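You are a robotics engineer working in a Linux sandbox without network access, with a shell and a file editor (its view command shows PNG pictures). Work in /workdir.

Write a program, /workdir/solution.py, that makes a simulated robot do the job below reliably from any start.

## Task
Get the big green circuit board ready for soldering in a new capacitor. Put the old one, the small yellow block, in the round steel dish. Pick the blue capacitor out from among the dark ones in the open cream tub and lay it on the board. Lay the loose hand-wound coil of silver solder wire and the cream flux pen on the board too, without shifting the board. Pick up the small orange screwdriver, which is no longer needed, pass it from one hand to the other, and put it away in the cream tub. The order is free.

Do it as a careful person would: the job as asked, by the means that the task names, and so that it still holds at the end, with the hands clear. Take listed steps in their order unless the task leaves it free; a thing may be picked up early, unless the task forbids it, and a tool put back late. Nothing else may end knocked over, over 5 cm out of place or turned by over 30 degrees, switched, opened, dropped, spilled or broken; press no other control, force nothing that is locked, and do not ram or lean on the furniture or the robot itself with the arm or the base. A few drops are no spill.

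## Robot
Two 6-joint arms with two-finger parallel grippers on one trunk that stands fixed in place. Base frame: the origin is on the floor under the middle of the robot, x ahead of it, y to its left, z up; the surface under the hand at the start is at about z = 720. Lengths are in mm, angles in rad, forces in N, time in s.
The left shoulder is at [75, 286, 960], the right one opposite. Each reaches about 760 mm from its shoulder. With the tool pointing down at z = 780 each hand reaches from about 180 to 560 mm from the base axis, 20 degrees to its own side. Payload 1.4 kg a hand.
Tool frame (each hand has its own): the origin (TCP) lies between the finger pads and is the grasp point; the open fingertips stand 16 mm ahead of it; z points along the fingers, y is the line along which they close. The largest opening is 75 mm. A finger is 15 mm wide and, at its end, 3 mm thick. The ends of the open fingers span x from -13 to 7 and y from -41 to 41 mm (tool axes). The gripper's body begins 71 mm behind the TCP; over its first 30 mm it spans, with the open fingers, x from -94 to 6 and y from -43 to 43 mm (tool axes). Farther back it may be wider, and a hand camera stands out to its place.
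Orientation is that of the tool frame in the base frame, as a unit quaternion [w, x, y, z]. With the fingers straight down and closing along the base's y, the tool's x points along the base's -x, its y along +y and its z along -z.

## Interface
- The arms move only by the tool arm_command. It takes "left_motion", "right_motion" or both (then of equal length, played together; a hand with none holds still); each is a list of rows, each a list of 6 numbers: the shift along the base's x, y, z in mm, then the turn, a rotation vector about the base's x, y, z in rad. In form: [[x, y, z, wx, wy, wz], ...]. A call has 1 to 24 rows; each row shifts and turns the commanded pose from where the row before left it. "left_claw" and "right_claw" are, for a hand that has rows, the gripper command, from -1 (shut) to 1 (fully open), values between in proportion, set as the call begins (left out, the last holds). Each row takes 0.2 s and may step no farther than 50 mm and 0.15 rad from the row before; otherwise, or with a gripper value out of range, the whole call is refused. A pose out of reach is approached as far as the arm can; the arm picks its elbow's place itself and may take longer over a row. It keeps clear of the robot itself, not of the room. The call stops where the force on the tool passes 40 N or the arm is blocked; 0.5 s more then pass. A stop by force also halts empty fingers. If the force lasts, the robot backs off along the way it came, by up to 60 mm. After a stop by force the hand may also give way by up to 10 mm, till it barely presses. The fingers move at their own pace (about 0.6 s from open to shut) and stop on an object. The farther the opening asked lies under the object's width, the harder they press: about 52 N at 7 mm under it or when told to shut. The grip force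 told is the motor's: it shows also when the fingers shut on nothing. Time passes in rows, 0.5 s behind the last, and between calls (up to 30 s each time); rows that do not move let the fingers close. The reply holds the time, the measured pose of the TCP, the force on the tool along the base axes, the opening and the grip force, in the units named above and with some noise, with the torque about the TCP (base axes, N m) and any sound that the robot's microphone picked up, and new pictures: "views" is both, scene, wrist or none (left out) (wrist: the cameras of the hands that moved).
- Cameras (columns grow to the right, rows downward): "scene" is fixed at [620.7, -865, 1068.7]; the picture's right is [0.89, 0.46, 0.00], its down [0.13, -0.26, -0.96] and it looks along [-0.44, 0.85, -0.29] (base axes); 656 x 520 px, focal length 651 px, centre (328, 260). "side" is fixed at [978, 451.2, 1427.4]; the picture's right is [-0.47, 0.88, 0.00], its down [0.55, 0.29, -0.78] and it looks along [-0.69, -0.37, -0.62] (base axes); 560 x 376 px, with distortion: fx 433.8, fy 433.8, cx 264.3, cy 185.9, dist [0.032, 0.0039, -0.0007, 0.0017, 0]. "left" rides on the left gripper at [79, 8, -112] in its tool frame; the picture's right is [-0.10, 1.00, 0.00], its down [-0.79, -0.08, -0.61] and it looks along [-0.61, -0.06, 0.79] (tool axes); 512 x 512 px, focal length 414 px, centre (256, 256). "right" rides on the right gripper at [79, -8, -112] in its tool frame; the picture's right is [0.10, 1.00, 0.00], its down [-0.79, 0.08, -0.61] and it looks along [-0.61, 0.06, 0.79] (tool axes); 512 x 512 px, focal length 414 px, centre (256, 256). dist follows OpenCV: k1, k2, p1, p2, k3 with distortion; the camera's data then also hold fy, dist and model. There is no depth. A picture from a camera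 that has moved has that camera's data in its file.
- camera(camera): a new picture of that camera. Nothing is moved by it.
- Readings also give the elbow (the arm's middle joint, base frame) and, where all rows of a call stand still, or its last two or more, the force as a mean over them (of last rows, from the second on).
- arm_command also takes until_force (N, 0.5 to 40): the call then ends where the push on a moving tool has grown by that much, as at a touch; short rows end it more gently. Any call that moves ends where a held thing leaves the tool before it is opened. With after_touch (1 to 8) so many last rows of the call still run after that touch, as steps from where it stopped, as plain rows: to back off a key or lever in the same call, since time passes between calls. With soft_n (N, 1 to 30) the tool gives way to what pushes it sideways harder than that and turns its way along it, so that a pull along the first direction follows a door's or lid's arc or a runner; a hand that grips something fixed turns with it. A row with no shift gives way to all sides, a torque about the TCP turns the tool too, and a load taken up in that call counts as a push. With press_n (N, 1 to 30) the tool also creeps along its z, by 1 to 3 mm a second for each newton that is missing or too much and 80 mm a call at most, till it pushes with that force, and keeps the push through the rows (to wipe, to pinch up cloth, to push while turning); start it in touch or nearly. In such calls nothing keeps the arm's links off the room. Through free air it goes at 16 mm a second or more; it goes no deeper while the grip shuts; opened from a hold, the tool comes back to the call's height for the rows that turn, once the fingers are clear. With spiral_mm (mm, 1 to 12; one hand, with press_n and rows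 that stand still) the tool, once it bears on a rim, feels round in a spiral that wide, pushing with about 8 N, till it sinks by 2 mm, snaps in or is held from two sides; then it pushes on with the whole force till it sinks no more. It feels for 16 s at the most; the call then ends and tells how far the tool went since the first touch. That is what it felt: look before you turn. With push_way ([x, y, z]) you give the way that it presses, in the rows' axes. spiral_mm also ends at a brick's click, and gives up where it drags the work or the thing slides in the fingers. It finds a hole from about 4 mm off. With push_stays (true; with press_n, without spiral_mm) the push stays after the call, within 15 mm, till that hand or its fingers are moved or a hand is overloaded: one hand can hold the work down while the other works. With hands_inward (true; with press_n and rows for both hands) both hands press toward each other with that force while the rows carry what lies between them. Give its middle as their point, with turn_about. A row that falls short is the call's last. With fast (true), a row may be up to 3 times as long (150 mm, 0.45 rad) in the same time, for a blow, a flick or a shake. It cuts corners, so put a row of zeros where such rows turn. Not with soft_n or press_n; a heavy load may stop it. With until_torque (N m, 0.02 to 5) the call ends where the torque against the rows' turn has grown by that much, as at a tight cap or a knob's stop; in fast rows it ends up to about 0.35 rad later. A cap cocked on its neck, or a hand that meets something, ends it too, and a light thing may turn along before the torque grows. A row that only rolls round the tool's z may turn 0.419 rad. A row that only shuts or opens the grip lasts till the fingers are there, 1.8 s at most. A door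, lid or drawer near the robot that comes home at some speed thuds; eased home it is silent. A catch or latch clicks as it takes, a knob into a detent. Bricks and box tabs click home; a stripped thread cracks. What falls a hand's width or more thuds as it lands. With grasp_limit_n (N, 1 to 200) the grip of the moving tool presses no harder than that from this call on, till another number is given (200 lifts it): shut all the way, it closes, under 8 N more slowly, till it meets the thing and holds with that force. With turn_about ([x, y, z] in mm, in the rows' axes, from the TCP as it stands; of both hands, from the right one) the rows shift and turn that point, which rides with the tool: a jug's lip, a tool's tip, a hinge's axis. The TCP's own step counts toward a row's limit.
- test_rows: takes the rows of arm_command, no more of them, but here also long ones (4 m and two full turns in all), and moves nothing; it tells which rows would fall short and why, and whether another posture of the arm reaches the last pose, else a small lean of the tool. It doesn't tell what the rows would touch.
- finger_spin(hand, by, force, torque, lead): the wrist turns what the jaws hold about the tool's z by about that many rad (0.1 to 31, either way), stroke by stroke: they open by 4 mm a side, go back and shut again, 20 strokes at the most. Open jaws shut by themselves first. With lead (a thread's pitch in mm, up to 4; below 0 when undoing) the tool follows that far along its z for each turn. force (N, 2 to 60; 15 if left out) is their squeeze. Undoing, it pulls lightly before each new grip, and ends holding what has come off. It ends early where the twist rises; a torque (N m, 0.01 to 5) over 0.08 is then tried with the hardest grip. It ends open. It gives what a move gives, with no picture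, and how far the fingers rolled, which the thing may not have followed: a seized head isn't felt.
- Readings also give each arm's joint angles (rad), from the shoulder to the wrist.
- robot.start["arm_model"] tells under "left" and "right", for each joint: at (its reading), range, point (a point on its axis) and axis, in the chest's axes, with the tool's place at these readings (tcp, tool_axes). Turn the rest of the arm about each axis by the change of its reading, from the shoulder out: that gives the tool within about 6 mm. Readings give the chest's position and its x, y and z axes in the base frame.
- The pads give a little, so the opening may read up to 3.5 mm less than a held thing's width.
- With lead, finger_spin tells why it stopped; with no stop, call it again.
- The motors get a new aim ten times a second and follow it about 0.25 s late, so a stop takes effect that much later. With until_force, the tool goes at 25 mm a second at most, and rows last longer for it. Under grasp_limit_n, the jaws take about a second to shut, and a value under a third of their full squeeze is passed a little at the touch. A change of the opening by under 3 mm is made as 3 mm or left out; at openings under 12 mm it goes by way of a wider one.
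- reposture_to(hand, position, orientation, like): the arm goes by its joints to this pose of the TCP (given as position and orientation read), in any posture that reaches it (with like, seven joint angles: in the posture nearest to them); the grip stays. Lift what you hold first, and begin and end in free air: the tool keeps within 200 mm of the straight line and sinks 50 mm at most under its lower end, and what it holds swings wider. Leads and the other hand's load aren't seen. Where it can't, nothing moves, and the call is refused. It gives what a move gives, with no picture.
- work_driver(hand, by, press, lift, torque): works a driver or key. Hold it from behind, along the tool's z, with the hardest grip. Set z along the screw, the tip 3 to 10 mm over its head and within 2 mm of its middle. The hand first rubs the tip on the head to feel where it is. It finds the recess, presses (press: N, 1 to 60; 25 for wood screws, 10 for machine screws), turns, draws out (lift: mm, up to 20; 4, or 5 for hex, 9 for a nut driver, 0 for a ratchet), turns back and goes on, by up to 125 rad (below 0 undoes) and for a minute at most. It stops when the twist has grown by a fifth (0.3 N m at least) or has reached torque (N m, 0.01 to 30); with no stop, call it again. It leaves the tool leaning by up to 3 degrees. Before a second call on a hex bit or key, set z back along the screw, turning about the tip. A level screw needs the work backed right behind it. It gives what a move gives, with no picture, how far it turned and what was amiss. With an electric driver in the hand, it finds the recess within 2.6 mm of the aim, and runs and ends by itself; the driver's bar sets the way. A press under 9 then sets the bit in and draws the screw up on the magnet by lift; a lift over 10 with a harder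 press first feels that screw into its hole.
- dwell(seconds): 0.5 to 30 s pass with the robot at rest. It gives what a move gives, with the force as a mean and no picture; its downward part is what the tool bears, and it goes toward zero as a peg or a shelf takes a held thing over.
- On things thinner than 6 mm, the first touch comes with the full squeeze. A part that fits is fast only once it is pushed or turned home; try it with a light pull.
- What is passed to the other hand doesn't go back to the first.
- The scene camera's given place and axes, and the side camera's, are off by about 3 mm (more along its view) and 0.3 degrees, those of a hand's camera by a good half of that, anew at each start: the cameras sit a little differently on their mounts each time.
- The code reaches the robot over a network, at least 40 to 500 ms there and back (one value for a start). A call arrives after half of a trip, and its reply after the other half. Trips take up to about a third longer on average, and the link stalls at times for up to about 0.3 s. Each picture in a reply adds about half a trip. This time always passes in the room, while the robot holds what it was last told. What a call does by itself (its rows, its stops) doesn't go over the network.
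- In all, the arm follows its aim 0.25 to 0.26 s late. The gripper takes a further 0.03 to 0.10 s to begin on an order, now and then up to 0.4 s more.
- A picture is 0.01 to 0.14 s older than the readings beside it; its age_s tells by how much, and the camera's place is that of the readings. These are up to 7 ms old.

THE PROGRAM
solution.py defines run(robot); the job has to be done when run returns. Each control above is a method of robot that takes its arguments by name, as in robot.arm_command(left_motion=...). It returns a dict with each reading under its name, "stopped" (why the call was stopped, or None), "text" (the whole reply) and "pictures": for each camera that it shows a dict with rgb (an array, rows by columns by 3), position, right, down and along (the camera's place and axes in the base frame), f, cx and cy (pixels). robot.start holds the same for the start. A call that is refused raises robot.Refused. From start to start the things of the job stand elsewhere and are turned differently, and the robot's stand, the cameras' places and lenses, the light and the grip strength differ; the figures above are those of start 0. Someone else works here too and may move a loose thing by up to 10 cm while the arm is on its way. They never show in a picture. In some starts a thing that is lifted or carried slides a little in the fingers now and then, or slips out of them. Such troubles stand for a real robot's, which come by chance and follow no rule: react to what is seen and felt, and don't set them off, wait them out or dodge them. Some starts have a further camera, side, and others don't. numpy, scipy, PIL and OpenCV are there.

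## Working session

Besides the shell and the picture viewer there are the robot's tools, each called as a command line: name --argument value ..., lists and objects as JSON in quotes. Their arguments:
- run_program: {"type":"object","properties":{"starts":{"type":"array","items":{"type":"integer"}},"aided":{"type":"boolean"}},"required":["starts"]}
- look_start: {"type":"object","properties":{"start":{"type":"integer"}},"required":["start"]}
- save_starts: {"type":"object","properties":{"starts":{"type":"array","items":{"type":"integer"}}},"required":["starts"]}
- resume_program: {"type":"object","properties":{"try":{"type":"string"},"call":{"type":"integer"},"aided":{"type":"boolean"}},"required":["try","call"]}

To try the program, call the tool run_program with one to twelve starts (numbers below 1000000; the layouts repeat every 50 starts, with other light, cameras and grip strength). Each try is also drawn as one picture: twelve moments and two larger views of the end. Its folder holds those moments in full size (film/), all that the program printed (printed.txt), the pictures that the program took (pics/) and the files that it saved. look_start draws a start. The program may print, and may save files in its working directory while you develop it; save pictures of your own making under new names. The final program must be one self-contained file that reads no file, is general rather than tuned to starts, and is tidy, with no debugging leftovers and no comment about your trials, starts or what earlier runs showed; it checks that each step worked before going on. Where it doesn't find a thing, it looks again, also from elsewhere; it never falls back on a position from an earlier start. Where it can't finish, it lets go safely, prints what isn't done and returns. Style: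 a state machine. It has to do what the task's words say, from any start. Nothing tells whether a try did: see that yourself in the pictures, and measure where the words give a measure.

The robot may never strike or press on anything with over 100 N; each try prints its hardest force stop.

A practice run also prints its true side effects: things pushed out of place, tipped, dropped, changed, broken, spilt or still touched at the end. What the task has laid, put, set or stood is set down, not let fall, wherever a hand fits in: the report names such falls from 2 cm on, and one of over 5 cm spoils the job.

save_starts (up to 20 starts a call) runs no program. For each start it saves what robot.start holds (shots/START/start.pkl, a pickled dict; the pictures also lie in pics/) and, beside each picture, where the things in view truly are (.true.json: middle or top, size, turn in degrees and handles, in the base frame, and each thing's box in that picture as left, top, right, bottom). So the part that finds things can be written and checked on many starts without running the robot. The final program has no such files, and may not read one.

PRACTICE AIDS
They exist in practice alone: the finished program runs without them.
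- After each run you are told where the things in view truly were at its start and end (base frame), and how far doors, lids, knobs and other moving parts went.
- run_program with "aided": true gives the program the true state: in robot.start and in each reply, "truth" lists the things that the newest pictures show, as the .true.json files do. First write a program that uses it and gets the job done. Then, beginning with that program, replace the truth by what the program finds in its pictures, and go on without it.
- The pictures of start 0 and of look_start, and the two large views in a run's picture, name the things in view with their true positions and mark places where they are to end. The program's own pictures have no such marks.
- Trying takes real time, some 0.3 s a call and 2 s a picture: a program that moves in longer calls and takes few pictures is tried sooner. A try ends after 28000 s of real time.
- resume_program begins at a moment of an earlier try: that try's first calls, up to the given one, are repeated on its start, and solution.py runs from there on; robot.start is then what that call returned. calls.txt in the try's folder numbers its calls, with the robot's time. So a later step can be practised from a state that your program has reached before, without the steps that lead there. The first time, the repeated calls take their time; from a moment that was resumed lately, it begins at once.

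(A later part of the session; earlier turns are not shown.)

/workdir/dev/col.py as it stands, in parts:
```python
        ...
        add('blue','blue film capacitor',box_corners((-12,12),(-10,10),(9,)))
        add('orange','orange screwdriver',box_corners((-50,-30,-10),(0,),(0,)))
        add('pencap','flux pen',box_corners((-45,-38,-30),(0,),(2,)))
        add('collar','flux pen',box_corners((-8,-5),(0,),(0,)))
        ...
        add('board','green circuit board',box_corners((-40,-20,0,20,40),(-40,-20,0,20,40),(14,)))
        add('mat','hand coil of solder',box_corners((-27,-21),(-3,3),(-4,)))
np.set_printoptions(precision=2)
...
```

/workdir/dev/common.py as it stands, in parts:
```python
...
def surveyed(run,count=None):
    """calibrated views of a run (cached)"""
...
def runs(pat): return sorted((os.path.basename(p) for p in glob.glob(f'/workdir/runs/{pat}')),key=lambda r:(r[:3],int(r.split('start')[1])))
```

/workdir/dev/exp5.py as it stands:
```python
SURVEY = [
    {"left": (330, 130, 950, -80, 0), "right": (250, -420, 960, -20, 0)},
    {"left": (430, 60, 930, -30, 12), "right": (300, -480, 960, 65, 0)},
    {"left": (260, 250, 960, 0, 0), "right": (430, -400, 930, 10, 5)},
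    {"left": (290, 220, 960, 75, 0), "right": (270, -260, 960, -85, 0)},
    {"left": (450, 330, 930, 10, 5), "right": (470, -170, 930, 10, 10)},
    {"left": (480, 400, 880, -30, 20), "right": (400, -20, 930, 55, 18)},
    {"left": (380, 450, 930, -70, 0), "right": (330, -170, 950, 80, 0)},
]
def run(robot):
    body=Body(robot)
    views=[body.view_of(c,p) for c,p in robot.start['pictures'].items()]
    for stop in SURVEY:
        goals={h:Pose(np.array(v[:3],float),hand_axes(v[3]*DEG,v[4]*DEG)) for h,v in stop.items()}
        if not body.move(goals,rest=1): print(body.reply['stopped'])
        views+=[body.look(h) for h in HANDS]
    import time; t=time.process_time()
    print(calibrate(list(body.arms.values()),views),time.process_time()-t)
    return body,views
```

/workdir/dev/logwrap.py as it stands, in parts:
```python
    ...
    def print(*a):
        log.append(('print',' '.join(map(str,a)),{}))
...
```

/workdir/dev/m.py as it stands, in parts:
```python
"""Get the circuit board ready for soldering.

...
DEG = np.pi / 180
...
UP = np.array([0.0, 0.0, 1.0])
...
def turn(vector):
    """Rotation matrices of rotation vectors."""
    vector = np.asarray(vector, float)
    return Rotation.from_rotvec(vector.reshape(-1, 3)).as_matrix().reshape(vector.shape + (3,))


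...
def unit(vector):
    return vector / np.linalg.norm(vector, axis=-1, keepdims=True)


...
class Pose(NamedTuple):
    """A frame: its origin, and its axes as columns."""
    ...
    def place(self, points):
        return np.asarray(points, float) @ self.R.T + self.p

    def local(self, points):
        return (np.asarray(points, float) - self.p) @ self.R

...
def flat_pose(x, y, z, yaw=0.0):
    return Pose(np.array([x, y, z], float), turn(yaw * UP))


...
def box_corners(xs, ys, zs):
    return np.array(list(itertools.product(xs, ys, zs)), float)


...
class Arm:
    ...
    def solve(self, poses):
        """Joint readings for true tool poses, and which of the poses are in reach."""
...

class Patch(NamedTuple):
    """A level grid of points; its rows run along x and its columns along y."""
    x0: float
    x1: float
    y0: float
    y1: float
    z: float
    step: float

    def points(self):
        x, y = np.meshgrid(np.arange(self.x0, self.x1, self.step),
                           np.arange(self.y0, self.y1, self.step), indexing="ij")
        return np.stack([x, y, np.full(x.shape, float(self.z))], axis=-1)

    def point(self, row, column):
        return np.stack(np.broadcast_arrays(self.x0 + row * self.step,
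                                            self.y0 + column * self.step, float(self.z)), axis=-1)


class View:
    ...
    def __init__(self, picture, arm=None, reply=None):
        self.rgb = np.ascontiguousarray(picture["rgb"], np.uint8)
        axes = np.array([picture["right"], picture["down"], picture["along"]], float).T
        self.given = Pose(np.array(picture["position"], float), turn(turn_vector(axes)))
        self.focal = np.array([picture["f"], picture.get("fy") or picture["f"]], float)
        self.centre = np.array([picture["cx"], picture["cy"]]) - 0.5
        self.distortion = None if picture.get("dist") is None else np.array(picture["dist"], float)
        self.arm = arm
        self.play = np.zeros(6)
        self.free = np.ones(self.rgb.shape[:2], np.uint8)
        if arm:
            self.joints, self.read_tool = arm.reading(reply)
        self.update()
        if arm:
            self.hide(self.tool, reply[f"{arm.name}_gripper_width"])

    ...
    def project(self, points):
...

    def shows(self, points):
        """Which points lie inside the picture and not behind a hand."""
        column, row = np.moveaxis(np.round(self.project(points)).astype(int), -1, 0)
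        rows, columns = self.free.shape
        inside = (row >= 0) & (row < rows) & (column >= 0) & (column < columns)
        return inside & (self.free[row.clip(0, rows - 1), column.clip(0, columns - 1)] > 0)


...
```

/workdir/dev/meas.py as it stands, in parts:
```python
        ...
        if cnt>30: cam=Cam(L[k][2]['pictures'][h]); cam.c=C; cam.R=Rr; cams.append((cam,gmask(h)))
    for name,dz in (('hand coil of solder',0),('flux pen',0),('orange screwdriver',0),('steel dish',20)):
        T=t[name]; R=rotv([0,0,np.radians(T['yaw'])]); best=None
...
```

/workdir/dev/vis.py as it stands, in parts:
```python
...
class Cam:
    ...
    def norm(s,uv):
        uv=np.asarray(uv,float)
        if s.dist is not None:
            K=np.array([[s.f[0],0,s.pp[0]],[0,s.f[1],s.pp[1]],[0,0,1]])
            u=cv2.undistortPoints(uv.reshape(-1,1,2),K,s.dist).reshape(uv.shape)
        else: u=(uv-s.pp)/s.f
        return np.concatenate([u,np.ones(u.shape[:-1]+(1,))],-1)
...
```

```bash
cd /workdir/src; python3 - <<'E'
s=open('10_core.py').read()
s=s.replace("        self.free = np.ones(self.rgb.shape[:2], np.uint8)\n","        self.free = np.ones(self.rgb.shape[:2], np.uint8)\n        self.colours = {}\n")
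s=s.replace('''    def shows(self, points):''','''    def colour(self, name):
        """How much each pixel has that colour, from 0 to 1."""
        if name not in self.colours:
            smooth = cv2.GaussianBlur(self.rgb.astype(np.float32) / 255, (0, 0), 0.7)
            hsv = cv2.split(cv2.cvtColor(smooth, cv2.COLOR_RGB2HSV))
            self.colours[name] = COLOURS[name](*hsv).astype(np.float32)
        return self.colours[name]

    def shows(self, points):''')
s=s.replace('''class Patch(NamedTuple):''','''def ramp(value, none, full):
    return np.clip((value - none) / (full - none), 0, 1)


def band(value, low, high, soft):
    return ramp(value, low - soft, low + soft) * ramp(value, high + soft, high - soft)


# Colours by hue (degrees), saturation and brightness.
COLOURS = {
    "yellow": lambda h, s, v: band(h, 42, 66, 2) * ramp(s, 0.33, 0.43) * ramp(v, 0.22, 0.34),
    "blue": lambda h, s, v: band(h, 195, 222, 4) * ramp(s, 0.28, 0.42) * ramp(v, 0.16, 0.28),
    "orange": lambda h, s, v: band(h, 12, 27, 2) * ramp(s, 0.42, 0.54) * ramp(s * v, 0.15, 0.27),
    "green": lambda h, s, v: band(h, 60, 108, 5) * ramp(s, 0.15, 0.3) * ramp(v, 0.18, 0.3),
    "cream": lambda h, s, v: band(h, 33, 66, 3) * band(s, 0.07, 0.48, 0.03) * ramp(v, 0.4, 0.55),
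    "pale": lambda h, s, v: np.maximum(ramp(s, 0.49, 0.37) * ramp(v, 0.3, 0.42)
                                       * (1 - band(h, 66, 160, 6) * ramp(s, 0.2, 0.3)),
                                       ramp(s, 0.23, 0.15) * ramp(v, 0.14, 0.22)),
}


class Patch(NamedTuple):''')
open('10_core.py','w').write(s)
E
cat > 25_see.py <<'E'
# --------------------------------------------------------------------------
# The things, and finding them in pictures
# --------------------------------------------------------------------------

ROUND = np.linspace(0, 2 * np.pi, 24, endpoint=False) + np.pi / 24


def block(size):
    return box_corners(*[(-length / 2, length / 2) for length in size])


def rod(*sections):
    """Points round the x axis, from (x, radius) pairs."""
    return np.array([(x, radius * np.cos(a), radius * np.sin(a))
                     for x, radius in sections for a in ROUND[::2]])


def loop(z, radius, straight=0.0):
    """Points of a level circle, or of a square with round corners."""
    ring = np.column_stack([np.cos(ROUND), np.sin(ROUND)])
    return np.column_stack([radius * ring + straight * np.sign(ring), np.full(len(ring), z)])


@dataclass(frozen=True, eq=False)
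class Shape:
    """A thing as convex parts of one colour each, in its own frame."""
    name: str
    parts: tuple
    height: float       # of its origin over what it rests on
    symmetry: float     # the turn after which it looks the same; 0 if it is round
    slack: float = 2.0  # how far its outline may lie from the model's
    hole: float = 0.0   # radius of a middle that one sees through

    @property
    def points(self):
        return np.vstack([points for _, points in self.parts])

    @property
    def radius(self):
        return np.linalg.norm(self.points[:, :2], axis=1).max()


OLD_CAPACITOR = Shape("yellow capacitor", (("yellow", block((30, 20, 14))),), 7, np.pi)
NEW_CAPACITOR = Shape("blue capacitor", (("blue", block((44, 36, 18))),), 9, np.pi)
COIL = Shape("coil of solder", (("pale", loop(0, 23)),), 4, 0, slack=3.5, hole=13)
PEN = Shape("flux pen", (("cream", rod((-57.5, 10.5), (-20, 9))),
                         ("pale", rod((-20, 6.5), (57.5, 5.5)))), 8, 2 * np.pi)
SCREWDRIVER = Shape("screwdriver",
                    (("orange", rod((-65.5, 4.5), (-62, 6.3), (-8, 6.3), (9, 4.5))),
                     ("pale", rod((9, 1.5), (65.5, 1.2)))), 6.3, 2 * np.pi)
DISH = Shape("steel dish", (("pale", loop(0, 44.5)),), 40, 0, slack=2.5)
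TUB = Shape("tub", (("pale", np.vstack([loop(0, 30, 58), loop(-6, 30, 58), loop(-69, 22, 54)])),),
            69.5, np.pi / 2, slack=3.0)
BOARD = Shape("circuit board", (("green", block((180, 350, 0))),), 24.5, np.pi, slack=3.0)


class Sighting(NamedTuple):
    pose: Pose
    agreement: float    # the share of the outline in sight that the pictures bear out
    amount: float       # how many outlines' worth they bear out


def freedom(shift, rise, tilt, spin):
    """Likely motions of a thing, as columns of shift and turn."""
    return np.diag([shift, shift, rise, tilt, tilt, spin]).astype(float)


def outline(view, corners, count=48):
    """Points along the outline of a convex part, their pixels and the outward normals."""
    pixels = view.project(corners)
    ring = cv2.convexHull(pixels.astype(np.float32), returnPoints=False)[:, 0]
    ring = np.r_[ring, ring[0]]
    sides = np.diff(pixels[ring], axis=0)
    run = np.r_[0, np.cumsum(np.linalg.norm(np.diff(corners[ring], axis=0), axis=1))]
    stations = (np.arange(count) + 0.5) / count * run[-1]
    points = np.column_stack([np.interp(stations, run, c) for c in corners[ring].T])
    side = sides[np.searchsorted(run, stations).clip(1, len(sides)) - 1] + 1e-9
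    return points, view.project(points), unit(np.column_stack([side[:, 1], -side[:, 0]]))


def edges(view, colour, corners, reach):
    """Looks across a part's outline for where its colour ends.  For each outline point in
    sight: the point, the normal, how far out the edge is (px; NaN if none) and px per mm."""
    points, pixels, normals = outline(view, corners)
    scale = view.focal[0] / np.maximum(view.pose.local(points)[:, 2], 30)
    half, window = 12, 6 if reach < 5 else 4
    stride = np.maximum(reach * scale, 4) / half
    ticks = np.arange(-half - window, half + window) + 0.5
    probes = (pixels[:, None] + (stride[:, None] * ticks + 0.7)[..., None] * normals[:, None])
    probes = probes.astype(np.float32)

    def windows(image, how):
        sums = np.pad(cv2.remap(image, probes, None, how), ((0, 0), (1, 0))).cumsum(1, float)
        means = (sums[:, window:] - sums[:, :-window]) / window
        return means[:, :-window], means[:, window:]

    inside, outside = windows(view.colour(colour), cv2.INTER_LINEAR)
    clear = np.minimum(*windows(view.free, cv2.INTER_NEAREST)) > 0.99
    contrast = (inside - outside) * clear
    places = np.arange(-half, half + 1)
    best = np.argmax(contrast * (1 - 0.3 * np.abs(places) / half), axis=1)
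    offsets = np.where(contrast[np.arange(len(best)), best] > 0.3, places[best] * stride, np.nan)
    seen = clear[:, half]
    return points[seen], normals[seen], offsets[seen], scale[seen]


def fit(shape, views, guess, motions, reaches=(12, 12, 8, 5, 4, 3)):
    """Move a guessed pose till the thing's outline lies on the edges in the pictures."""
    views = [view for view in views if view.shows(guess.place(shape.points)).any()]
    amounts = np.zeros(motions.shape[1])
    pose = guess
    for reach in reaches:
        normal, pull = np.eye(len(amounts)), -amounts
        for view, (colour, corners) in itertools.product(views, shape.parts):
            points, normals, offsets, scale = edges(view, colour, pose.place(corners), reach)
            ways = motions[:3].T[:, None] + np.cross(motions[3:].T[:, None], points - pose.p)
            slopes = np.sum((view.project(points + 0.01 * ways) - view.project(points))
                            * normals, axis=2) / 0.01
            weight = np.nan_to_num(0.15 / (1 + (2.5 * offsets / np.maximum(reach * scale, 4)) ** 2))
            normal = normal + (slopes * weight) @ slopes.T
            pull = pull + slopes @ (weight * np.nan_to_num(offsets))
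        amounts = amounts + np.linalg.solve(normal, pull)
        pose = Pose(guess.p + motions[:3] @ amounts, turn(motions[3:] @ amounts) @ guess.R)

    agreeing = in_sight = amount = 0.0
    for view, (colour, corners) in itertools.product(views, shape.parts):
        _, _, offsets, scale = edges(view, colour, pose.place(corners), 2 * shape.slack)
        close = np.abs(offsets) <= np.maximum(shape.slack * scale, 1.5)
        agreeing += np.sum(close * scale)
        in_sight += np.sum(scale)
        amount += close.sum() / 48 / len(shape.parts)
    return Sighting(pose, agreeing / max(in_sight, 1e-6), amount)


def footprints(shape, yaw, step):
    """For each part a kernel that answers to its colour inside it and to none around it."""
    rim = 6 + shape.radius / 12
    middle = int((shape.radius + rim + 4) / step) + 1
    masks = []
    for _, corners in shape.parts:
        cells = (corners @ turn(yaw * UP).T)[:, 1::-1] / step + middle
        masks.append(np.zeros((2 * middle + 1,) * 2, np.uint8))
        cv2.fillConvexPoly(masks[-1], cv2.convexHull(np.round(cells * 8).astype(np.int32)), 1,
                           shift=3)
    gaps = np.array([ndimage.distance_transform_edt(1 - mask) * step for mask in masks])
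    hole = np.hypot(*(np.indices(masks[0].shape) - middle)) * step < shape.hole
    kernels = []
    for mask, gap in zip(masks, gaps):
        inside = (mask > 0) & ~hole
        around = [(gap <= gaps.min(axis=0)) & (gap > 3) & (gap < 3 + rim)] + [hole] * hole.any().item()
        kernel = inside / inside.sum() - np.mean([area / area.sum() for area in around], axis=0)
        kernels.append(kernel.astype(np.float32))
    return kernels


def guesses(shape, views, surface, count=6):
    """Likely poses of a thing that lies on `surface`, a function that gives heights."""
    patch = Patch(130, 720, -680, 680, 0, 2.0 if shape.radius < 80 else 4.0)
    grid = patch.points()
    grid[..., 2] = surface(grid) + shape.height
    maps = np.zeros((len(shape.parts),) + grid.shape[:2], np.float32)
    total = np.full(grid.shape[:2], 0.02, np.float32)
    for view in views:
        pixels = view.project(grid).astype(np.float32)
        line = view.pose.p - grid
        sharpness = view.focal[0] * np.maximum(line[..., 2], 0) / np.sum(line ** 2, axis=-1)
        weight = cv2.remap(view.free, pixels, None, cv2.INTER_NEAREST) * sharpness
        total += weight
        for layer, (colour, _) in zip(maps, shape.parts):
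            layer += weight * cv2.remap(view.colour(colour), pixels, None, cv2.INTER_LINEAR)
    yaws = np.arange(0, shape.symmetry or 0.01, min(0.4, 6 * patch.step / shape.radius))
    scores = np.array([np.mean([cv2.filter2D(layer / total, -1, kernel) for layer, kernel
                                in zip(maps, footprints(shape, yaw, patch.step))], axis=0)
                       for yaw in yaws])
    best = scores.max(axis=0)
    peaks = np.argwhere((best == ndimage.maximum_filter(best, 15)) & (best > 0.08))
    peaks = sorted(map(tuple, peaks), key=lambda cell: -best[cell])[:count]
    return [flat_pose(*grid[cell], yaws[scores[:, cell[0], cell[1]].argmax()]) for cell in peaks]


E
cd ../dev; cat ../src/*.py exp5.py > m.py; cat > t_see.py <<'E'
from common import *; from m import *
import sys,time
N={OLD_CAPACITOR:'yellow film capacitor',NEW_CAPACITOR:'blue film capacitor',COIL:'hand coil of solder',PEN:'flux pen',SCREWDRIVER:'orange screwdriver',DISH:'steel dish',TUB:'open parts tub',BOARD:'green circuit board'}
OFF={COIL:(-24,1,0),DISH:(0,0,20),TUB:(0,0,34.5),BOARD:(0,0,13.5)}
def truth(sh,t):
    T=t[N[sh]]; P=flat_pose(*T['centre'],T['yaw']*DEG); return Pose(P.place(OFF.get(sh,(0,0,0))),P.R)
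def err(sh,P,T):
    s=sh.symmetry or 1e-6
    return np.r_[P.p-T.p,((P.yaw-T.yaw+s/2)%s-s/2)/DEG]
if __name__=='__main__':
  D=[surveyed(r) for r in runs('007*')]
  for sh in N:
    print(sh.name); t0=time.time()
    for b,V,t in D:
        z={NEW_CAPACITOR:743,COIL:724,DISH:724}.get(sh,720); T=truth(sh,t)
        G=guesses(sh,V,lambda g:z)
        S=[fit(sh,V,g,freedom(20,4,0.1 if sh in(BOARD,DISH) else 0.03,0.5)) for g in G]
        i=np.argmin([np.linalg.norm(s.pose.p-T.p) for s in S]); o=[(round(s.agreement,2),round(s.amount,1)) for k,s in enumerate(S) if np.linalg.norm(s.pose.p-T.p)>12]
        print('  ',i,err(sh,S[i].pose,T),'%.2f %.1f'%S[i][1:],'other %.2f %.1f'%max(o+[(0,0)]))
    print('  time',round((time.time()-t0)/10,1))
E
python3 t_see.py
```

```text
yellow capacitor
   0 [-1.8  1.5 -0.5 -0.7] 0.91 5.9 other 0.00 0.0
   0 [-4.3 -1.9  0.8  0.8] 0.93 6.9 other 0.16 0.9
   0 [-3.5 -3.6 -1.9 -1.8] 0.92 6.3 other 0.12 0.9
   0 [-4.6 -7.5 -2.1  0.3] 0.89 7.5 other 0.19 0.8
   0 [-0.4  2.8 -4.9  0.1] 0.93 6.8 other 0.36 0.8
   0 [-2.3 -5.   0.2  1.2] 0.84 5.6 other 0.00 0.0
   0 [-0.8 -3.3 -1.8 -5.8] 0.82 6.3 other 0.23 1.4
   0 [ 0.7 -3.1 -0.4  0.2] 0.98 6.0 other 0.23 0.9
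   0 [-5.6  1.7  0.2 -0.4] 0.86 6.9 other 0.22 1.3
   0 [-0.6 -3.3 -1.3 -2.5] 0.96 6.5 other 0.28 1.0
  time 0.6
blue capacitor
   0 [-1.   3.5 -0.2  1.3] 0.71 3.8 other 0.08 0.1
   0 [-4.9  0.5  0.1 -0.3] 0.71 3.2 other 0.09 0.4
   0 [-4.3 -2.5 -3.3  1.3] 0.78 4.1 other 0.00 0.0
   0 [-4.7 -5.7 -4.1 -0.1] 0.69 4.3 other 0.19 0.2
   0 [ 0.4  2.9 -4.9 -0.2] 0.80 3.8 other 0.07 0.1
   0 [-3.3 -1.5  0.5 -0.8] 0.61 2.1 other 0.28 0.3
   0 [ 1.3 -1.1 -3.   0.9] 0.78 4.4 other 0.23 0.4
   0 [ 0.6 -1.8 -1.5 -0.7] 0.76 4.0 other 0.07 0.2
   0 [-5.7  2.2  0.6 -1.3] 0.60 3.5 other 0.42 0.4
   0 [ 0.2 -0.9 -1.2 -0.6] 0.68 3.6 other 0.19 0.4
  time 0.5
coil of solder
   0 [ 0.3  3.6  2.8 -0. ] 0.85 3.7 other 0.57 1.6
   0 [-2.6  0.4 -2.5  0. ] 0.81 5.5 other 0.57 0.4
   0 [-7.2 -0.1 -2.4 -0. ] 0.85 5.4 other 0.80 5.0
   0 [-7.5 -2.5 -3.2 -0. ] 0.93 6.1 other 0.57 0.6
   0 [-2.4  7.1 -2.3  0. ] 0.80 3.5 other 0.79 6.4
   0 [-4.  -1.8  1.1 -0. ] 0.89 5.3 other 0.70 0.9
   0 [ 1.9 -1.  -3.5  0. ] 0.87 5.8 other 0.44 0.4
   0 [-0.3  1.2 -2.1  0. ] 0.87 4.2 other 0.51 1.1
   0 [-4.6  3.3 -0.2 -0. ] 0.84 4.1 other 0.46 1.2
   0 [ 3.2 -1.5  1.7  0. ] 0.87 4.4 other 0.41 1.2
  time 0.5
flux pen
   0 [-2.4 -0.1  0.7 -0.4] 0.53 2.0 other 0.35 2.1
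   0 [-4.2 -2.1  1.3 -0.5] 0.70 4.0 other 0.53 0.2
   0 [-4.  -3.2 -1.8  0.9] 0.78 4.4 other 0.35 1.6
   0 [-4.7 -8.7 -0.8  0.2] 0.72 3.8 other 0.42 2.4
   0 [-1.1  2.6 -4.5 -0.5] 0.65 3.4 other 0.46 2.9
   0 [-5.4 -4.7  2.1 -0.2] 0.54 1.9 other 0.44 1.2
   0 [-2.5 -4.3 -0.3  0.3] 0.71 4.7 other 0.34 0.6
   0 [ 0.9 -3.3  1.  -0.9] 0.81 2.8 other 0.46 2.8
   0 [-6.1  0.8  0.9  0.1] 0.79 4.5 other 0.45 1.2
   0 [-1.1 -1.  -0.8 -0.1] 0.72 3.7 other 0.44 1.3
  time 1.2
screwdriver
   0 [-1.8  1.3  0.1  0.1] 0.94 5.5 other 0.48 2.5
   0 [-4.6 -1.9  2.2 -0.9] 0.88 5.1 other 0.50 2.8
   0 [-3.1 -4.  -1.3  0.2] 0.94 5.6 other 0.65 2.9
   0 [-5.  -8.  -0.5  0.4] 0.87 4.3 other 0.48 2.1
   0 [ 0.7  3.2 -3.6 -0. ] 0.91 5.3 other 0.46 2.8
   0 [-4.3 -5.4  3.3  0.8] 0.74 4.0 other 0.34 2.3
   0 [ 0.1 -3.6 -3.8 -0. ] 0.89 5.3 other 0.49 3.1
   0 [ 0.7 -3.2  0.7 -0.2] 0.94 4.9 other 0.46 2.6
   0 [-4.3  1.6 -0.2  0.1] 0.84 5.4 other 0.54 3.2
   0 [-1.4 -3.3 -0.8 -0.6] 0.91 4.8 other 0.44 2.5
  time 1.4
steel dish
   0 [-1.2  1.3 -2.2  0. ] 0.97 5.9 other 0.39 0.9
   0 [-4.5 -1.8 -1.5  0. ] 0.95 4.8 other 0.36 0.4
   0 [-3.  -2.6 -4.1  0. ] 0.92 3.3 other 0.29 1.4
   0 [-5.  -6.4 -4.   0. ] 0.88 3.9 other 0.29 1.3
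   0 [-1.4  0.4 -6.5  0. ] 0.81 3.9 other 0.36 1.8
   0 [-2.7 -4.2 -1.7  0. ] 0.86 5.4 other 0.32 1.4
   0 [ 1.  -2.6 -4.5 -0. ] 0.84 3.5 other 0.75 0.3
   0 [ 0.2 -2.8 -2.9 -0. ] 0.91 5.9 other 0.37 0.6
   0 [-5.7  1.2 -2.2 -0. ] 0.99 4.1 other 0.37 2.0
   0 [-0.9 -3.2 -2.6  0. ] 0.88 4.2 other 0.30 1.6
  time 0.5
tub
   0 [-0.7  0.9  2.3 -0.7] 0.88 3.5 other 0.24 0.6
   1 [-2.9 -3.   3.2 -0.2] 0.86 4.0 other 0.25 1.2
   0 [-4.2 -4.7  0.2 -0.2] 0.76 4.2 other 0.30 1.3
   0 [-3.8 -6.1 -1.2 -0.1] 0.77 4.6 other 0.17 0.5
   0 [ 1.7  1.  -1.   0.1] 0.85 3.1 other 0.12 0.7
   0 [-1.3 -4.7  4.5  1. ] 0.74 3.2 other 0.23 0.8
   0 [ 1.1 -2.2 -0.4  1.8] 0.76 4.7 other 0.22 0.3
   0 [ 2.5 -3.3  1.9 -0.7] 0.81 3.0 other 0.17 0.5
   0 [-6.6  0.7  3.5  0.4] 0.85 4.9 other 0.31 0.3
   0 [ 0.6 -2.   1.2 -0.1] 0.81 4.4 other 0.22 0.2
  time 0.3
circuit board
   0 [-0.2  5.2 -1.3 -1.4] 0.66 3.4 other 0.18 0.6
   0 [-5.  -0.1 -1.7 -0.2] 0.69 3.9 other 0.53 0.8
   0 [-2.4  0.7 -4.  -0.9] 0.69 4.2 other 0.00 0.0
   0 [-3.5 -0.6 -3.5 -0.1] 0.66 2.8 other 0.26 0.8
   0 [-5.3  5.5 -8.4 -1.6] 0.79 3.8 other 0.13 0.4
   0 [-6.   0.6 -1.2 -1.9] 0.77 2.9 other 0.23 0.4
   0 [-0.9  0.4 -2.6 -0.6] 0.69 3.9 other 0.00 0.0
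   0 [ 1.2  4.9 -5.   0.1] 0.77 3.2 other 0.24 1.0
   0 [-6.5  2.5 -0.4 -0.4] 0.70 4.2 other 0.14 0.3
   0 [ 2.   3.4 -0.2 -1. ] 0.68 3.5 other 0.32 0.8
  time 0.4
```

```bash
cd /workdir && ls -la . src dev && cat src/10_core.py
```

```text
.:
total 60
drwxr-xr-x  8 agent agent  4096 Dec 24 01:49 .
drwxr-xr-x 22 root  root   4096 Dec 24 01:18 ..
drwxr-xr-x  3 agent agent  4096 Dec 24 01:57 dev
drwxr-xr-x  2 agent agent  4096 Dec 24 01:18 pics
drwxr-xr-x 17 agent agent  4096 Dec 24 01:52 runs
drwxr-xr-x 38 agent agent  4096 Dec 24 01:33 shots
-rw-r--r--  1 agent agent 24805 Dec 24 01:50 solution.py
drwxr-xr-x  2 agent agent  4096 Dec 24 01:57 src
drwxr-xr-x  3 agent agent  4096 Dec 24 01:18 start0

dev:
total 10728
drwxr-xr-x 3 agent agent    4096 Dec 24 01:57 .
drwxr-xr-x 8 agent agent    4096 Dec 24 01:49 ..
-rw-r--r-- 1 agent agent 2827261 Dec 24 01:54 a.png
-rw-r--r-- 1 agent agent 2617630 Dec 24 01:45 b.png
-rw-r--r-- 1 agent agent    4986 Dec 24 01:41 ba.py
-rw-r--r-- 1 agent agent   54678 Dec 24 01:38 ba_003_start0.pkl
-rw-r--r-- 1 agent agent  116283 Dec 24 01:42 ba_004_start3.pkl
-rw-r--r-- 1 agent agent   94203 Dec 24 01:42 ba_004_start6.pkl
-rw-r--r-- 1 agent agent 4584492 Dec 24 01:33 c.png
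drwxr-xr-x 2 agent agent    4096 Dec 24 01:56 cache
-rw-r--r-- 1 agent agent    1728 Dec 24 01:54 col.py
-rw-r--r-- 1 agent agent    2138 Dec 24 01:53 common.py
-rw-r--r-- 1 agent agent     926 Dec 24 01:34 exp1.py
-rw-r--r-- 1 agent agent     998 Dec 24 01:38 exp2.py
-rw-r--r-- 1 agent agent    1135 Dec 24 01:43 exp3.py
-rw-r--r-- 1 agent agent     926 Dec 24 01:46 exp4.py
-rw-r--r-- 1 agent agent    1007 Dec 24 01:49 exp5.py
-rw-r--r-- 1 agent agent    1443 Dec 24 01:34 exp_head.py
-rw-r--r-- 1 agent agent    2119 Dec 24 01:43 fit.py
-rw-r--r-- 1 agent agent    1688 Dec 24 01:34 kin.py
-rw-r--r-- 1 agent agent    1143 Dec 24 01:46 lag.py
-rw-r--r-- 1 agent agent     796 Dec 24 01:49 logwrap.py
-rw-r--r-- 1 agent agent   34584 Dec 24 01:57 m.py
-rw-r--r-- 1 agent agent     336 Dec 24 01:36 mask.py
-rw-r--r-- 1 agent agent  262272 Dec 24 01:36 mask_left.npy
-rw-r--r-- 1 agent agent  262272 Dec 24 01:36 mask_right.npy
-rw-r--r-- 1 agent agent    1552 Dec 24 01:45 meas.py
-rw-r--r-- 1 agent agent    6245 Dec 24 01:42 o3.txt
-rw-r--r-- 1 agent agent    6278 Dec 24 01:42 o6.txt
-rw-r--r-- 1 agent agent    1205 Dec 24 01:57 t_see.py
-rw-r--r-- 1 agent agent    1482 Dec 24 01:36 vis.py

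src:
total 48
drwxr-xr-x 2 agent agent  4096 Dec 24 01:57 .
drwxr-xr-x 8 agent agent  4096 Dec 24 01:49 ..
-rw-r--r-- 1 agent agent 14402 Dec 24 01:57 10_core.py
-rw-r--r-- 1 agent agent  7296 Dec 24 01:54 20_calib.py
-rw-r--r-- 1 agent agent  9014 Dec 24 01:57 25_see.py
-rw-r--r-- 1 agent agent  2865 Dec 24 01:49 30_body.py
"""Get the circuit board ready for soldering.

The robot first looks over the bench with both hand cameras and works out from
these pictures how far its arms truly lie from their readings.  A state machine
then takes each thing through find, aim, grasp, pass over, carry, set down and
check, and goes back to finding it whenever a step has not worked.

Lengths are in mm and angles in rad, in the base frame unless said otherwise.
"""
import enum
import itertools
from dataclasses import dataclass
from typing import NamedTuple

import cv2
import numpy as np
from scipy import ndimage, sparse
from scipy.optimize import least_squares
from scipy.sparse.csgraph import connected_components
from scipy.spatial.transform import Rotation

DEG = np.pi / 180
HANDS = ("left", "right")
UP = np.array([0.0, 0.0, 1.0])
TABLE_Z = 720.0
MAT_Z = 724.0


# --------------------------------------------------------------------------
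# Geometry
# --------------------------------------------------------------------------

def turn(vector):
    """Rotation matrices of rotation vectors."""
    vector = np.asarray(vector, float)
    return Rotation.from_rotvec(vector.reshape(-1, 3)).as_matrix().reshape(vector.shape + (3,))


def turn_vector(matrix):
    return Rotation.from_matrix(matrix).as_rotvec()


def unit(vector):
    return vector / np.linalg.norm(vector, axis=-1, keepdims=True)


def apply(matrix, vector):
    return np.einsum("...ij,...j->...i", matrix, vector)


class Pose(NamedTuple):
    """A frame: its origin, and its axes as columns."""
    p: np.ndarray
    R: np.ndarray

    def __matmul__(self, other):
        return Pose(self.p + self.R @ other.p, self.R @ other.R)

    def inverse(self):
        return Pose(-self.R.T @ self.p, self.R.T)

    def place(self, points):
        return np.asarray(points, float) @ self.R.T + self.p

    def local(self, points):
        return (np.asarray(points, float) - self.p) @ self.R

    def shifted(self, shift):
        return Pose(self.p + shift, self.R)

    @property
    def yaw(self):
        return np.arctan2(self.R[1, 0], self.R[0, 0])


def flat_pose(x, y, z, yaw=0.0):
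    return Pose(np.array([x, y, z], float), turn(yaw * UP))


def hand_axes(heading, pitch=0.0, lean=0.0):
    """Tool axes with the fingers down and the camera facing `heading`; `pitch`
    swings the fingertips forward, and `lean` swings them to the left."""
    return (turn(heading * UP) @ turn([lean, 0, 0]) @ turn([0, -pitch, 0])
            @ np.diag([-1.0, 1.0, -1.0]))


# --------------------------------------------------------------------------
# The arm and its hand
# --------------------------------------------------------------------------

FULL_OPENING = 75.0
FINGERTIP = 16.0
FINGER_FRONT = 7.0
# Sections through a finger in the tool frame: z, x of its back, thickness.
FINGER_SECTIONS = np.array([(-72, -94, 23), (-56, -94, 23), (-47, -67, 20), (-35, -49, 16),
                            (-20, -35, 12), (0, -19, 7), (FINGERTIP, -7, 3)])


def box_corners(xs, ys, zs):
    return np.array(list(itertools.product(xs, ys, zs)), float)


def hand_pieces(opening):
    """The hand as convex pieces, each given by its corners in the tool frame."""
    pieces = [box_corners((-94, 7), (-46, 46), (-95, -62))]
    for side in (-1, 1):
        sections = [box_corners((back, FINGER_FRONT),
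                                (side * opening / 2, side * (opening / 2 + thick)), (z,))
                    for z, back, thick in FINGER_SECTIONS]
        pieces += [np.vstack(pair) for pair in zip(sections, sections[1:])]
    return pieces


def hand_points(opening):
    """Points on the outside of the fingers and the camera, in the tool frame."""
    points = [box_corners((75, 105), (-20, 20), (-137, -107))]
    for z in (FINGERTIP, 8, 0, -8, -16, -24, -32, -40, -48, -56, -72):
        back, thick = (np.interp(z, FINGER_SECTIONS[:, 0], FINGER_SECTIONS[:, k]) for k in (1, 2))
        half = opening / 2 + thick
        points.append(box_corners(np.linspace(back, FINGER_FRONT, 3), (-half, half), (z,)))
    return np.vstack(points)


class Arm:
    """An arm's kinematics, with the errors by which it truly lies off its readings."""

    MOVING = [0, 1, 3, 4, 5, 6]
    JOINTS, SAG, BASE, MOUNT, AIM = (slice(0, 6), slice(6, 9), slice(9, 12),
                                     slice(12, 15), slice(15, 18))
    ERROR_SPREAD = np.array([0.7 * DEG] * 3 + [3 * DEG] * 3 + [0.4 * DEG] * 3
                            + [10.0] * 3 + [1.5] * 3 + [0.2 * DEG] * 3)
    STRAIGHTEST_ELBOW = 32 * DEG

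    def __init__(self, name, start):
        model = start["arm_model"][name]
        chest = Pose(np.array(start["chest position"]), np.array(start["chest axes"]).T)
        self.name = name
        self.home = np.array(model["at"])[self.MOVING]
        self.limits = np.array(model["range"])[self.MOVING].T + [[0.06], [-0.06]]
        self.limits[0, 2] = self.STRAIGHTEST_ELBOW
        self.pivots = chest.place(np.array(model["point"])[self.MOVING])
        self.axes = unit(np.array(model["axis"])[self.MOVING] @ chest.R.T)
        self.tool = chest @ Pose(np.array(model["tcp"]),
                                 turn(turn_vector(np.array(model["tool_axes"]).T)))
        self.errors = np.zeros(len(self.ERROR_SPREAD))

    def chain(self, q):
        """TCP, tool axes, joint pivots and joint axes at (many) joint angles."""
        R = np.broadcast_to(np.eye(3), q.shape[:-1] + (3, 3))
        shift = np.zeros(q.shape[:-1] + (3,))
        pivots, axes = [], []
        for k in range(6):
            pivots.append(R @ self.pivots[k] + shift)
            axes.append(R @ self.axes[k])
            R = R @ turn(self.axes[k] * (q[..., k, None] - self.home[k]))
            shift = pivots[k] - R @ self.pivots[k]
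        return R @ self.tool.p + shift, R @ self.tool.R, np.stack(pivots, -2), np.stack(axes, -2)

    def loads(self, q):
        """How hard the hand's weight pulls on shoulder, elbow and wrist."""
        tcp, R, pivots, axes = self.chain(q)
        levers = tcp + R @ [-44, 0, -120] - pivots[1:4]
        return np.sum(np.cross(levers, -UP) * axes[1:4], axis=1) / [300, 300, 100]

    def true_joints(self, q):
        return q + self.errors[self.JOINTS] + np.r_[0, self.errors[self.SAG] * self.loads(q), 0, 0]

    def correction(self, q, play=0.0):
        """The motion that takes the hand from where it is read to where it is."""
        true = Pose(*self.chain(self.true_joints(q) + play)[:2]).shifted(self.errors[self.BASE])
        return true @ Pose(*self.chain(q)[:2]).inverse()

    def solve(self, poses):
        """Joint readings for true tool poses, and which of the poses are in reach."""
        goal = np.array([pose.p for pose in poses]) - self.errors[self.BASE]
        goal_R = np.array([pose.R for pose in poses])
        q = np.tile([0, 0.4, 1.6, 0.8, np.pi / 2, 0], (len(poses), 1))
        offsets = self.true_joints(q[0]) - q[0]
        out = goal - self.pivots[0]
        q[:, 0] = np.arctan2(out[:, 1], out[:, 0]) * self.axes[0, 2]
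        for _ in range(16):
            tcp, R, pivots, axes = self.chain(q + offsets)
            miss = np.hstack([(goal - tcp) / 200, turn_vector(goal_R @ R.swapaxes(1, 2))])
            slopes = np.concatenate([np.cross(axes, tcp[:, None] - pivots) / 200, axes], axis=2)
            step = np.linalg.solve(slopes @ slopes.swapaxes(1, 2) + 1e-3 * np.eye(6),
                                   slopes @ miss[..., None])[..., 0]
            step /= np.maximum(1, np.abs(step).max(axis=1, keepdims=True) / 0.5)
            q = np.clip(q + step, *self.limits)
        return q, np.abs(miss).max(axis=1) < 2e-3

    def bearing(self, point):
        """The direction from the shoulder to a point."""
        return np.arctan2(point[1] - self.pivots[0, 1], point[0] - self.pivots[0, 0])

    def reading(self, reply):
        """Joint angles and tool pose as a reply gives them."""
        w, x, y, z = reply[f"{self.name}_orientation"]
        pose = Pose(np.array(reply[f"{self.name}_position"], float),
                    Rotation.from_quat([x, y, z, w]).as_matrix())
        return np.array(reply[f"{self.name}_joint angles"])[self.MOVING], pose


# --------------------------------------------------------------------------
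# Pictures
# --------------------------------------------------------------------------

def ramp(value, none, full):
    return np.clip((value - none) / (full - none), 0, 1)


def band(value, low, high, soft):
    return ramp(value, low - soft, low + soft) * ramp(value, high + soft, high - soft)


# Colours by hue (degrees), saturation and brightness.
COLOURS = {
    "yellow": lambda h, s, v: band(h, 42, 66, 2) * ramp(s, 0.33, 0.43) * ramp(v, 0.22, 0.34),
    "blue": lambda h, s, v: band(h, 195, 222, 4) * ramp(s, 0.28, 0.42) * ramp(v, 0.16, 0.28),
    "orange": lambda h, s, v: band(h, 12, 27, 2) * ramp(s, 0.42, 0.54) * ramp(s * v, 0.15, 0.27),
    "green": lambda h, s, v: band(h, 60, 108, 5) * ramp(s, 0.15, 0.3) * ramp(v, 0.18, 0.3),
    "cream": lambda h, s, v: band(h, 33, 66, 3) * band(s, 0.07, 0.48, 0.03) * ramp(v, 0.4, 0.55),
    "pale": lambda h, s, v: np.maximum(ramp(s, 0.49, 0.37) * ramp(v, 0.3, 0.42)
                                       * (1 - band(h, 66, 160, 6) * ramp(s, 0.2, 0.3)),
                                       ramp(s, 0.23, 0.15) * ramp(v, 0.14, 0.22)),
}


class Patch(NamedTuple):
    """A level grid of points; its rows run along x and its columns along y."""
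    x0: float
    x1: float
    y0: float
    y1: float
    z: float
    step: float

    def points(self):
        x, y = np.meshgrid(np.arange(self.x0, self.x1, self.step),
                           np.arange(self.y0, self.y1, self.step), indexing="ij")
        return np.stack([x, y, np.full(x.shape, float(self.z))], axis=-1)

    def point(self, row, column):
        return np.stack(np.broadcast_arrays(self.x0 + row * self.step,
                                            self.y0 + column * self.step, float(self.z)), axis=-1)


class View:
    """A picture with its camera.  `free` marks what the camera's own hand leaves in sight."""

    def __init__(self, picture, arm=None, reply=None):
        self.rgb = np.ascontiguousarray(picture["rgb"], np.uint8)
        axes = np.array([picture["right"], picture["down"], picture["along"]], float).T
        self.given = Pose(np.array(picture["position"], float), turn(turn_vector(axes)))
        self.focal = np.array([picture["f"], picture.get("fy") or picture["f"]], float)
        self.centre = np.array([picture["cx"], picture["cy"]]) - 0.5
        self.distortion = None if picture.get("dist") is None else np.array(picture["dist"], float)
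        self.arm = arm
        self.play = np.zeros(6)
        self.free = np.ones(self.rgb.shape[:2], np.uint8)
        self.colours = {}
        if arm:
            self.joints, self.read_tool = arm.reading(reply)
        self.update()
        if arm:
            self.hide(self.tool, reply[f"{arm.name}_gripper_width"])

    def update(self):
        """Work out the camera's true pose from the errors known so far."""
        if self.arm is None:
            self.pose = Pose(self.given.p + self.play[:3], turn(self.play[3:]) @ self.given.R)
            return
        errors = self.arm.errors
        mount = self.read_tool.inverse() @ self.given
        self.tool = self.arm.correction(self.joints, self.play) @ self.read_tool
        self.pose = self.tool @ Pose(mount.p + errors[Arm.MOUNT], turn(errors[Arm.AIM]) @ mount.R)

    def hide(self, tool, opening):
        """Mark the pixels that a hand at this pose covers."""
        covered = np.zeros_like(self.free)
        for piece in hand_pieces(opening):
            corners = tool.place(piece)
            if self.pose.local(corners)[:, 2].min() > 10:
                hull = cv2.convexHull(np.round(self.project(corners)).astype(np.int32))
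                cv2.fillConvexPoly(covered, hull, 1)
        self.free[cv2.dilate(covered, np.ones((11, 11), np.uint8)) > 0] = 0

    def project(self, points):
        local = self.pose.local(points)
        flat = np.clip(local[..., :2] / np.maximum(local[..., 2:], 1e-3), -3, 3)
        if self.distortion is not None:
            k1, k2, p1, p2, k3 = self.distortion
            x, y = np.moveaxis(np.clip(flat, -1.2, 1.2), -1, 0)
            r2 = x * x + y * y
            gain = 1 + r2 * (k1 + r2 * (k2 + r2 * k3))
            flat = np.stack([x * gain + 2 * p1 * x * y + p2 * (r2 + 2 * x * x),
                             y * gain + p1 * (r2 + 2 * y * y) + 2 * p2 * x * y], axis=-1)
        return flat * self.focal + self.centre

    def slants(self, pixels):
        """Pixels as tangents of their angles from the camera's axis."""
        flat = (np.asarray(pixels, float) - self.centre) / self.focal
        if self.distortion is None:
            return flat
        return cv2.undistortPoints(flat.reshape(-1, 1, 2), np.eye(3),
                                   self.distortion).reshape(flat.shape)

    def rays(self, pixels):
        flat = self.slants(pixels)
        return np.concatenate([flat, np.ones_like(flat[..., :1])], axis=-1) @ self.pose.R.T

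    def on_level(self, pixels, z):
        """Where the rays through these pixels come down to the height z."""
        rays = self.rays(pixels)
        return self.pose.p + rays * (z - self.pose.p[2]) / np.minimum(rays[..., 2:], -1e-3)

    def sample(self, image, points):
        """The values of an image of this view at a two-dimensional array of points."""
        pixels = self.project(points).astype(np.float32)
        return cv2.remap(image, pixels, None, cv2.INTER_LINEAR)

    def colour(self, name):
        """How much each pixel has that colour, from 0 to 1."""
        if name not in self.colours:
            smooth = cv2.GaussianBlur(self.rgb.astype(np.float32) / 255, (0, 0), 0.7)
            hsv = cv2.split(cv2.cvtColor(smooth, cv2.COLOR_RGB2HSV))
            self.colours[name] = COLOURS[name](*hsv).astype(np.float32)
        return self.colours[name]

    def shows(self, points):
        """Which points lie inside the picture and not behind a hand."""
        column, row = np.moveaxis(np.round(self.project(points)).astype(int), -1, 0)
        rows, columns = self.free.shape
        inside = (row >= 0) & (row < rows) & (column >= 0) & (column < columns)
        return inside & (self.free[row.clip(0, rows - 1), column.clip(0, columns - 1)] > 0)
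```

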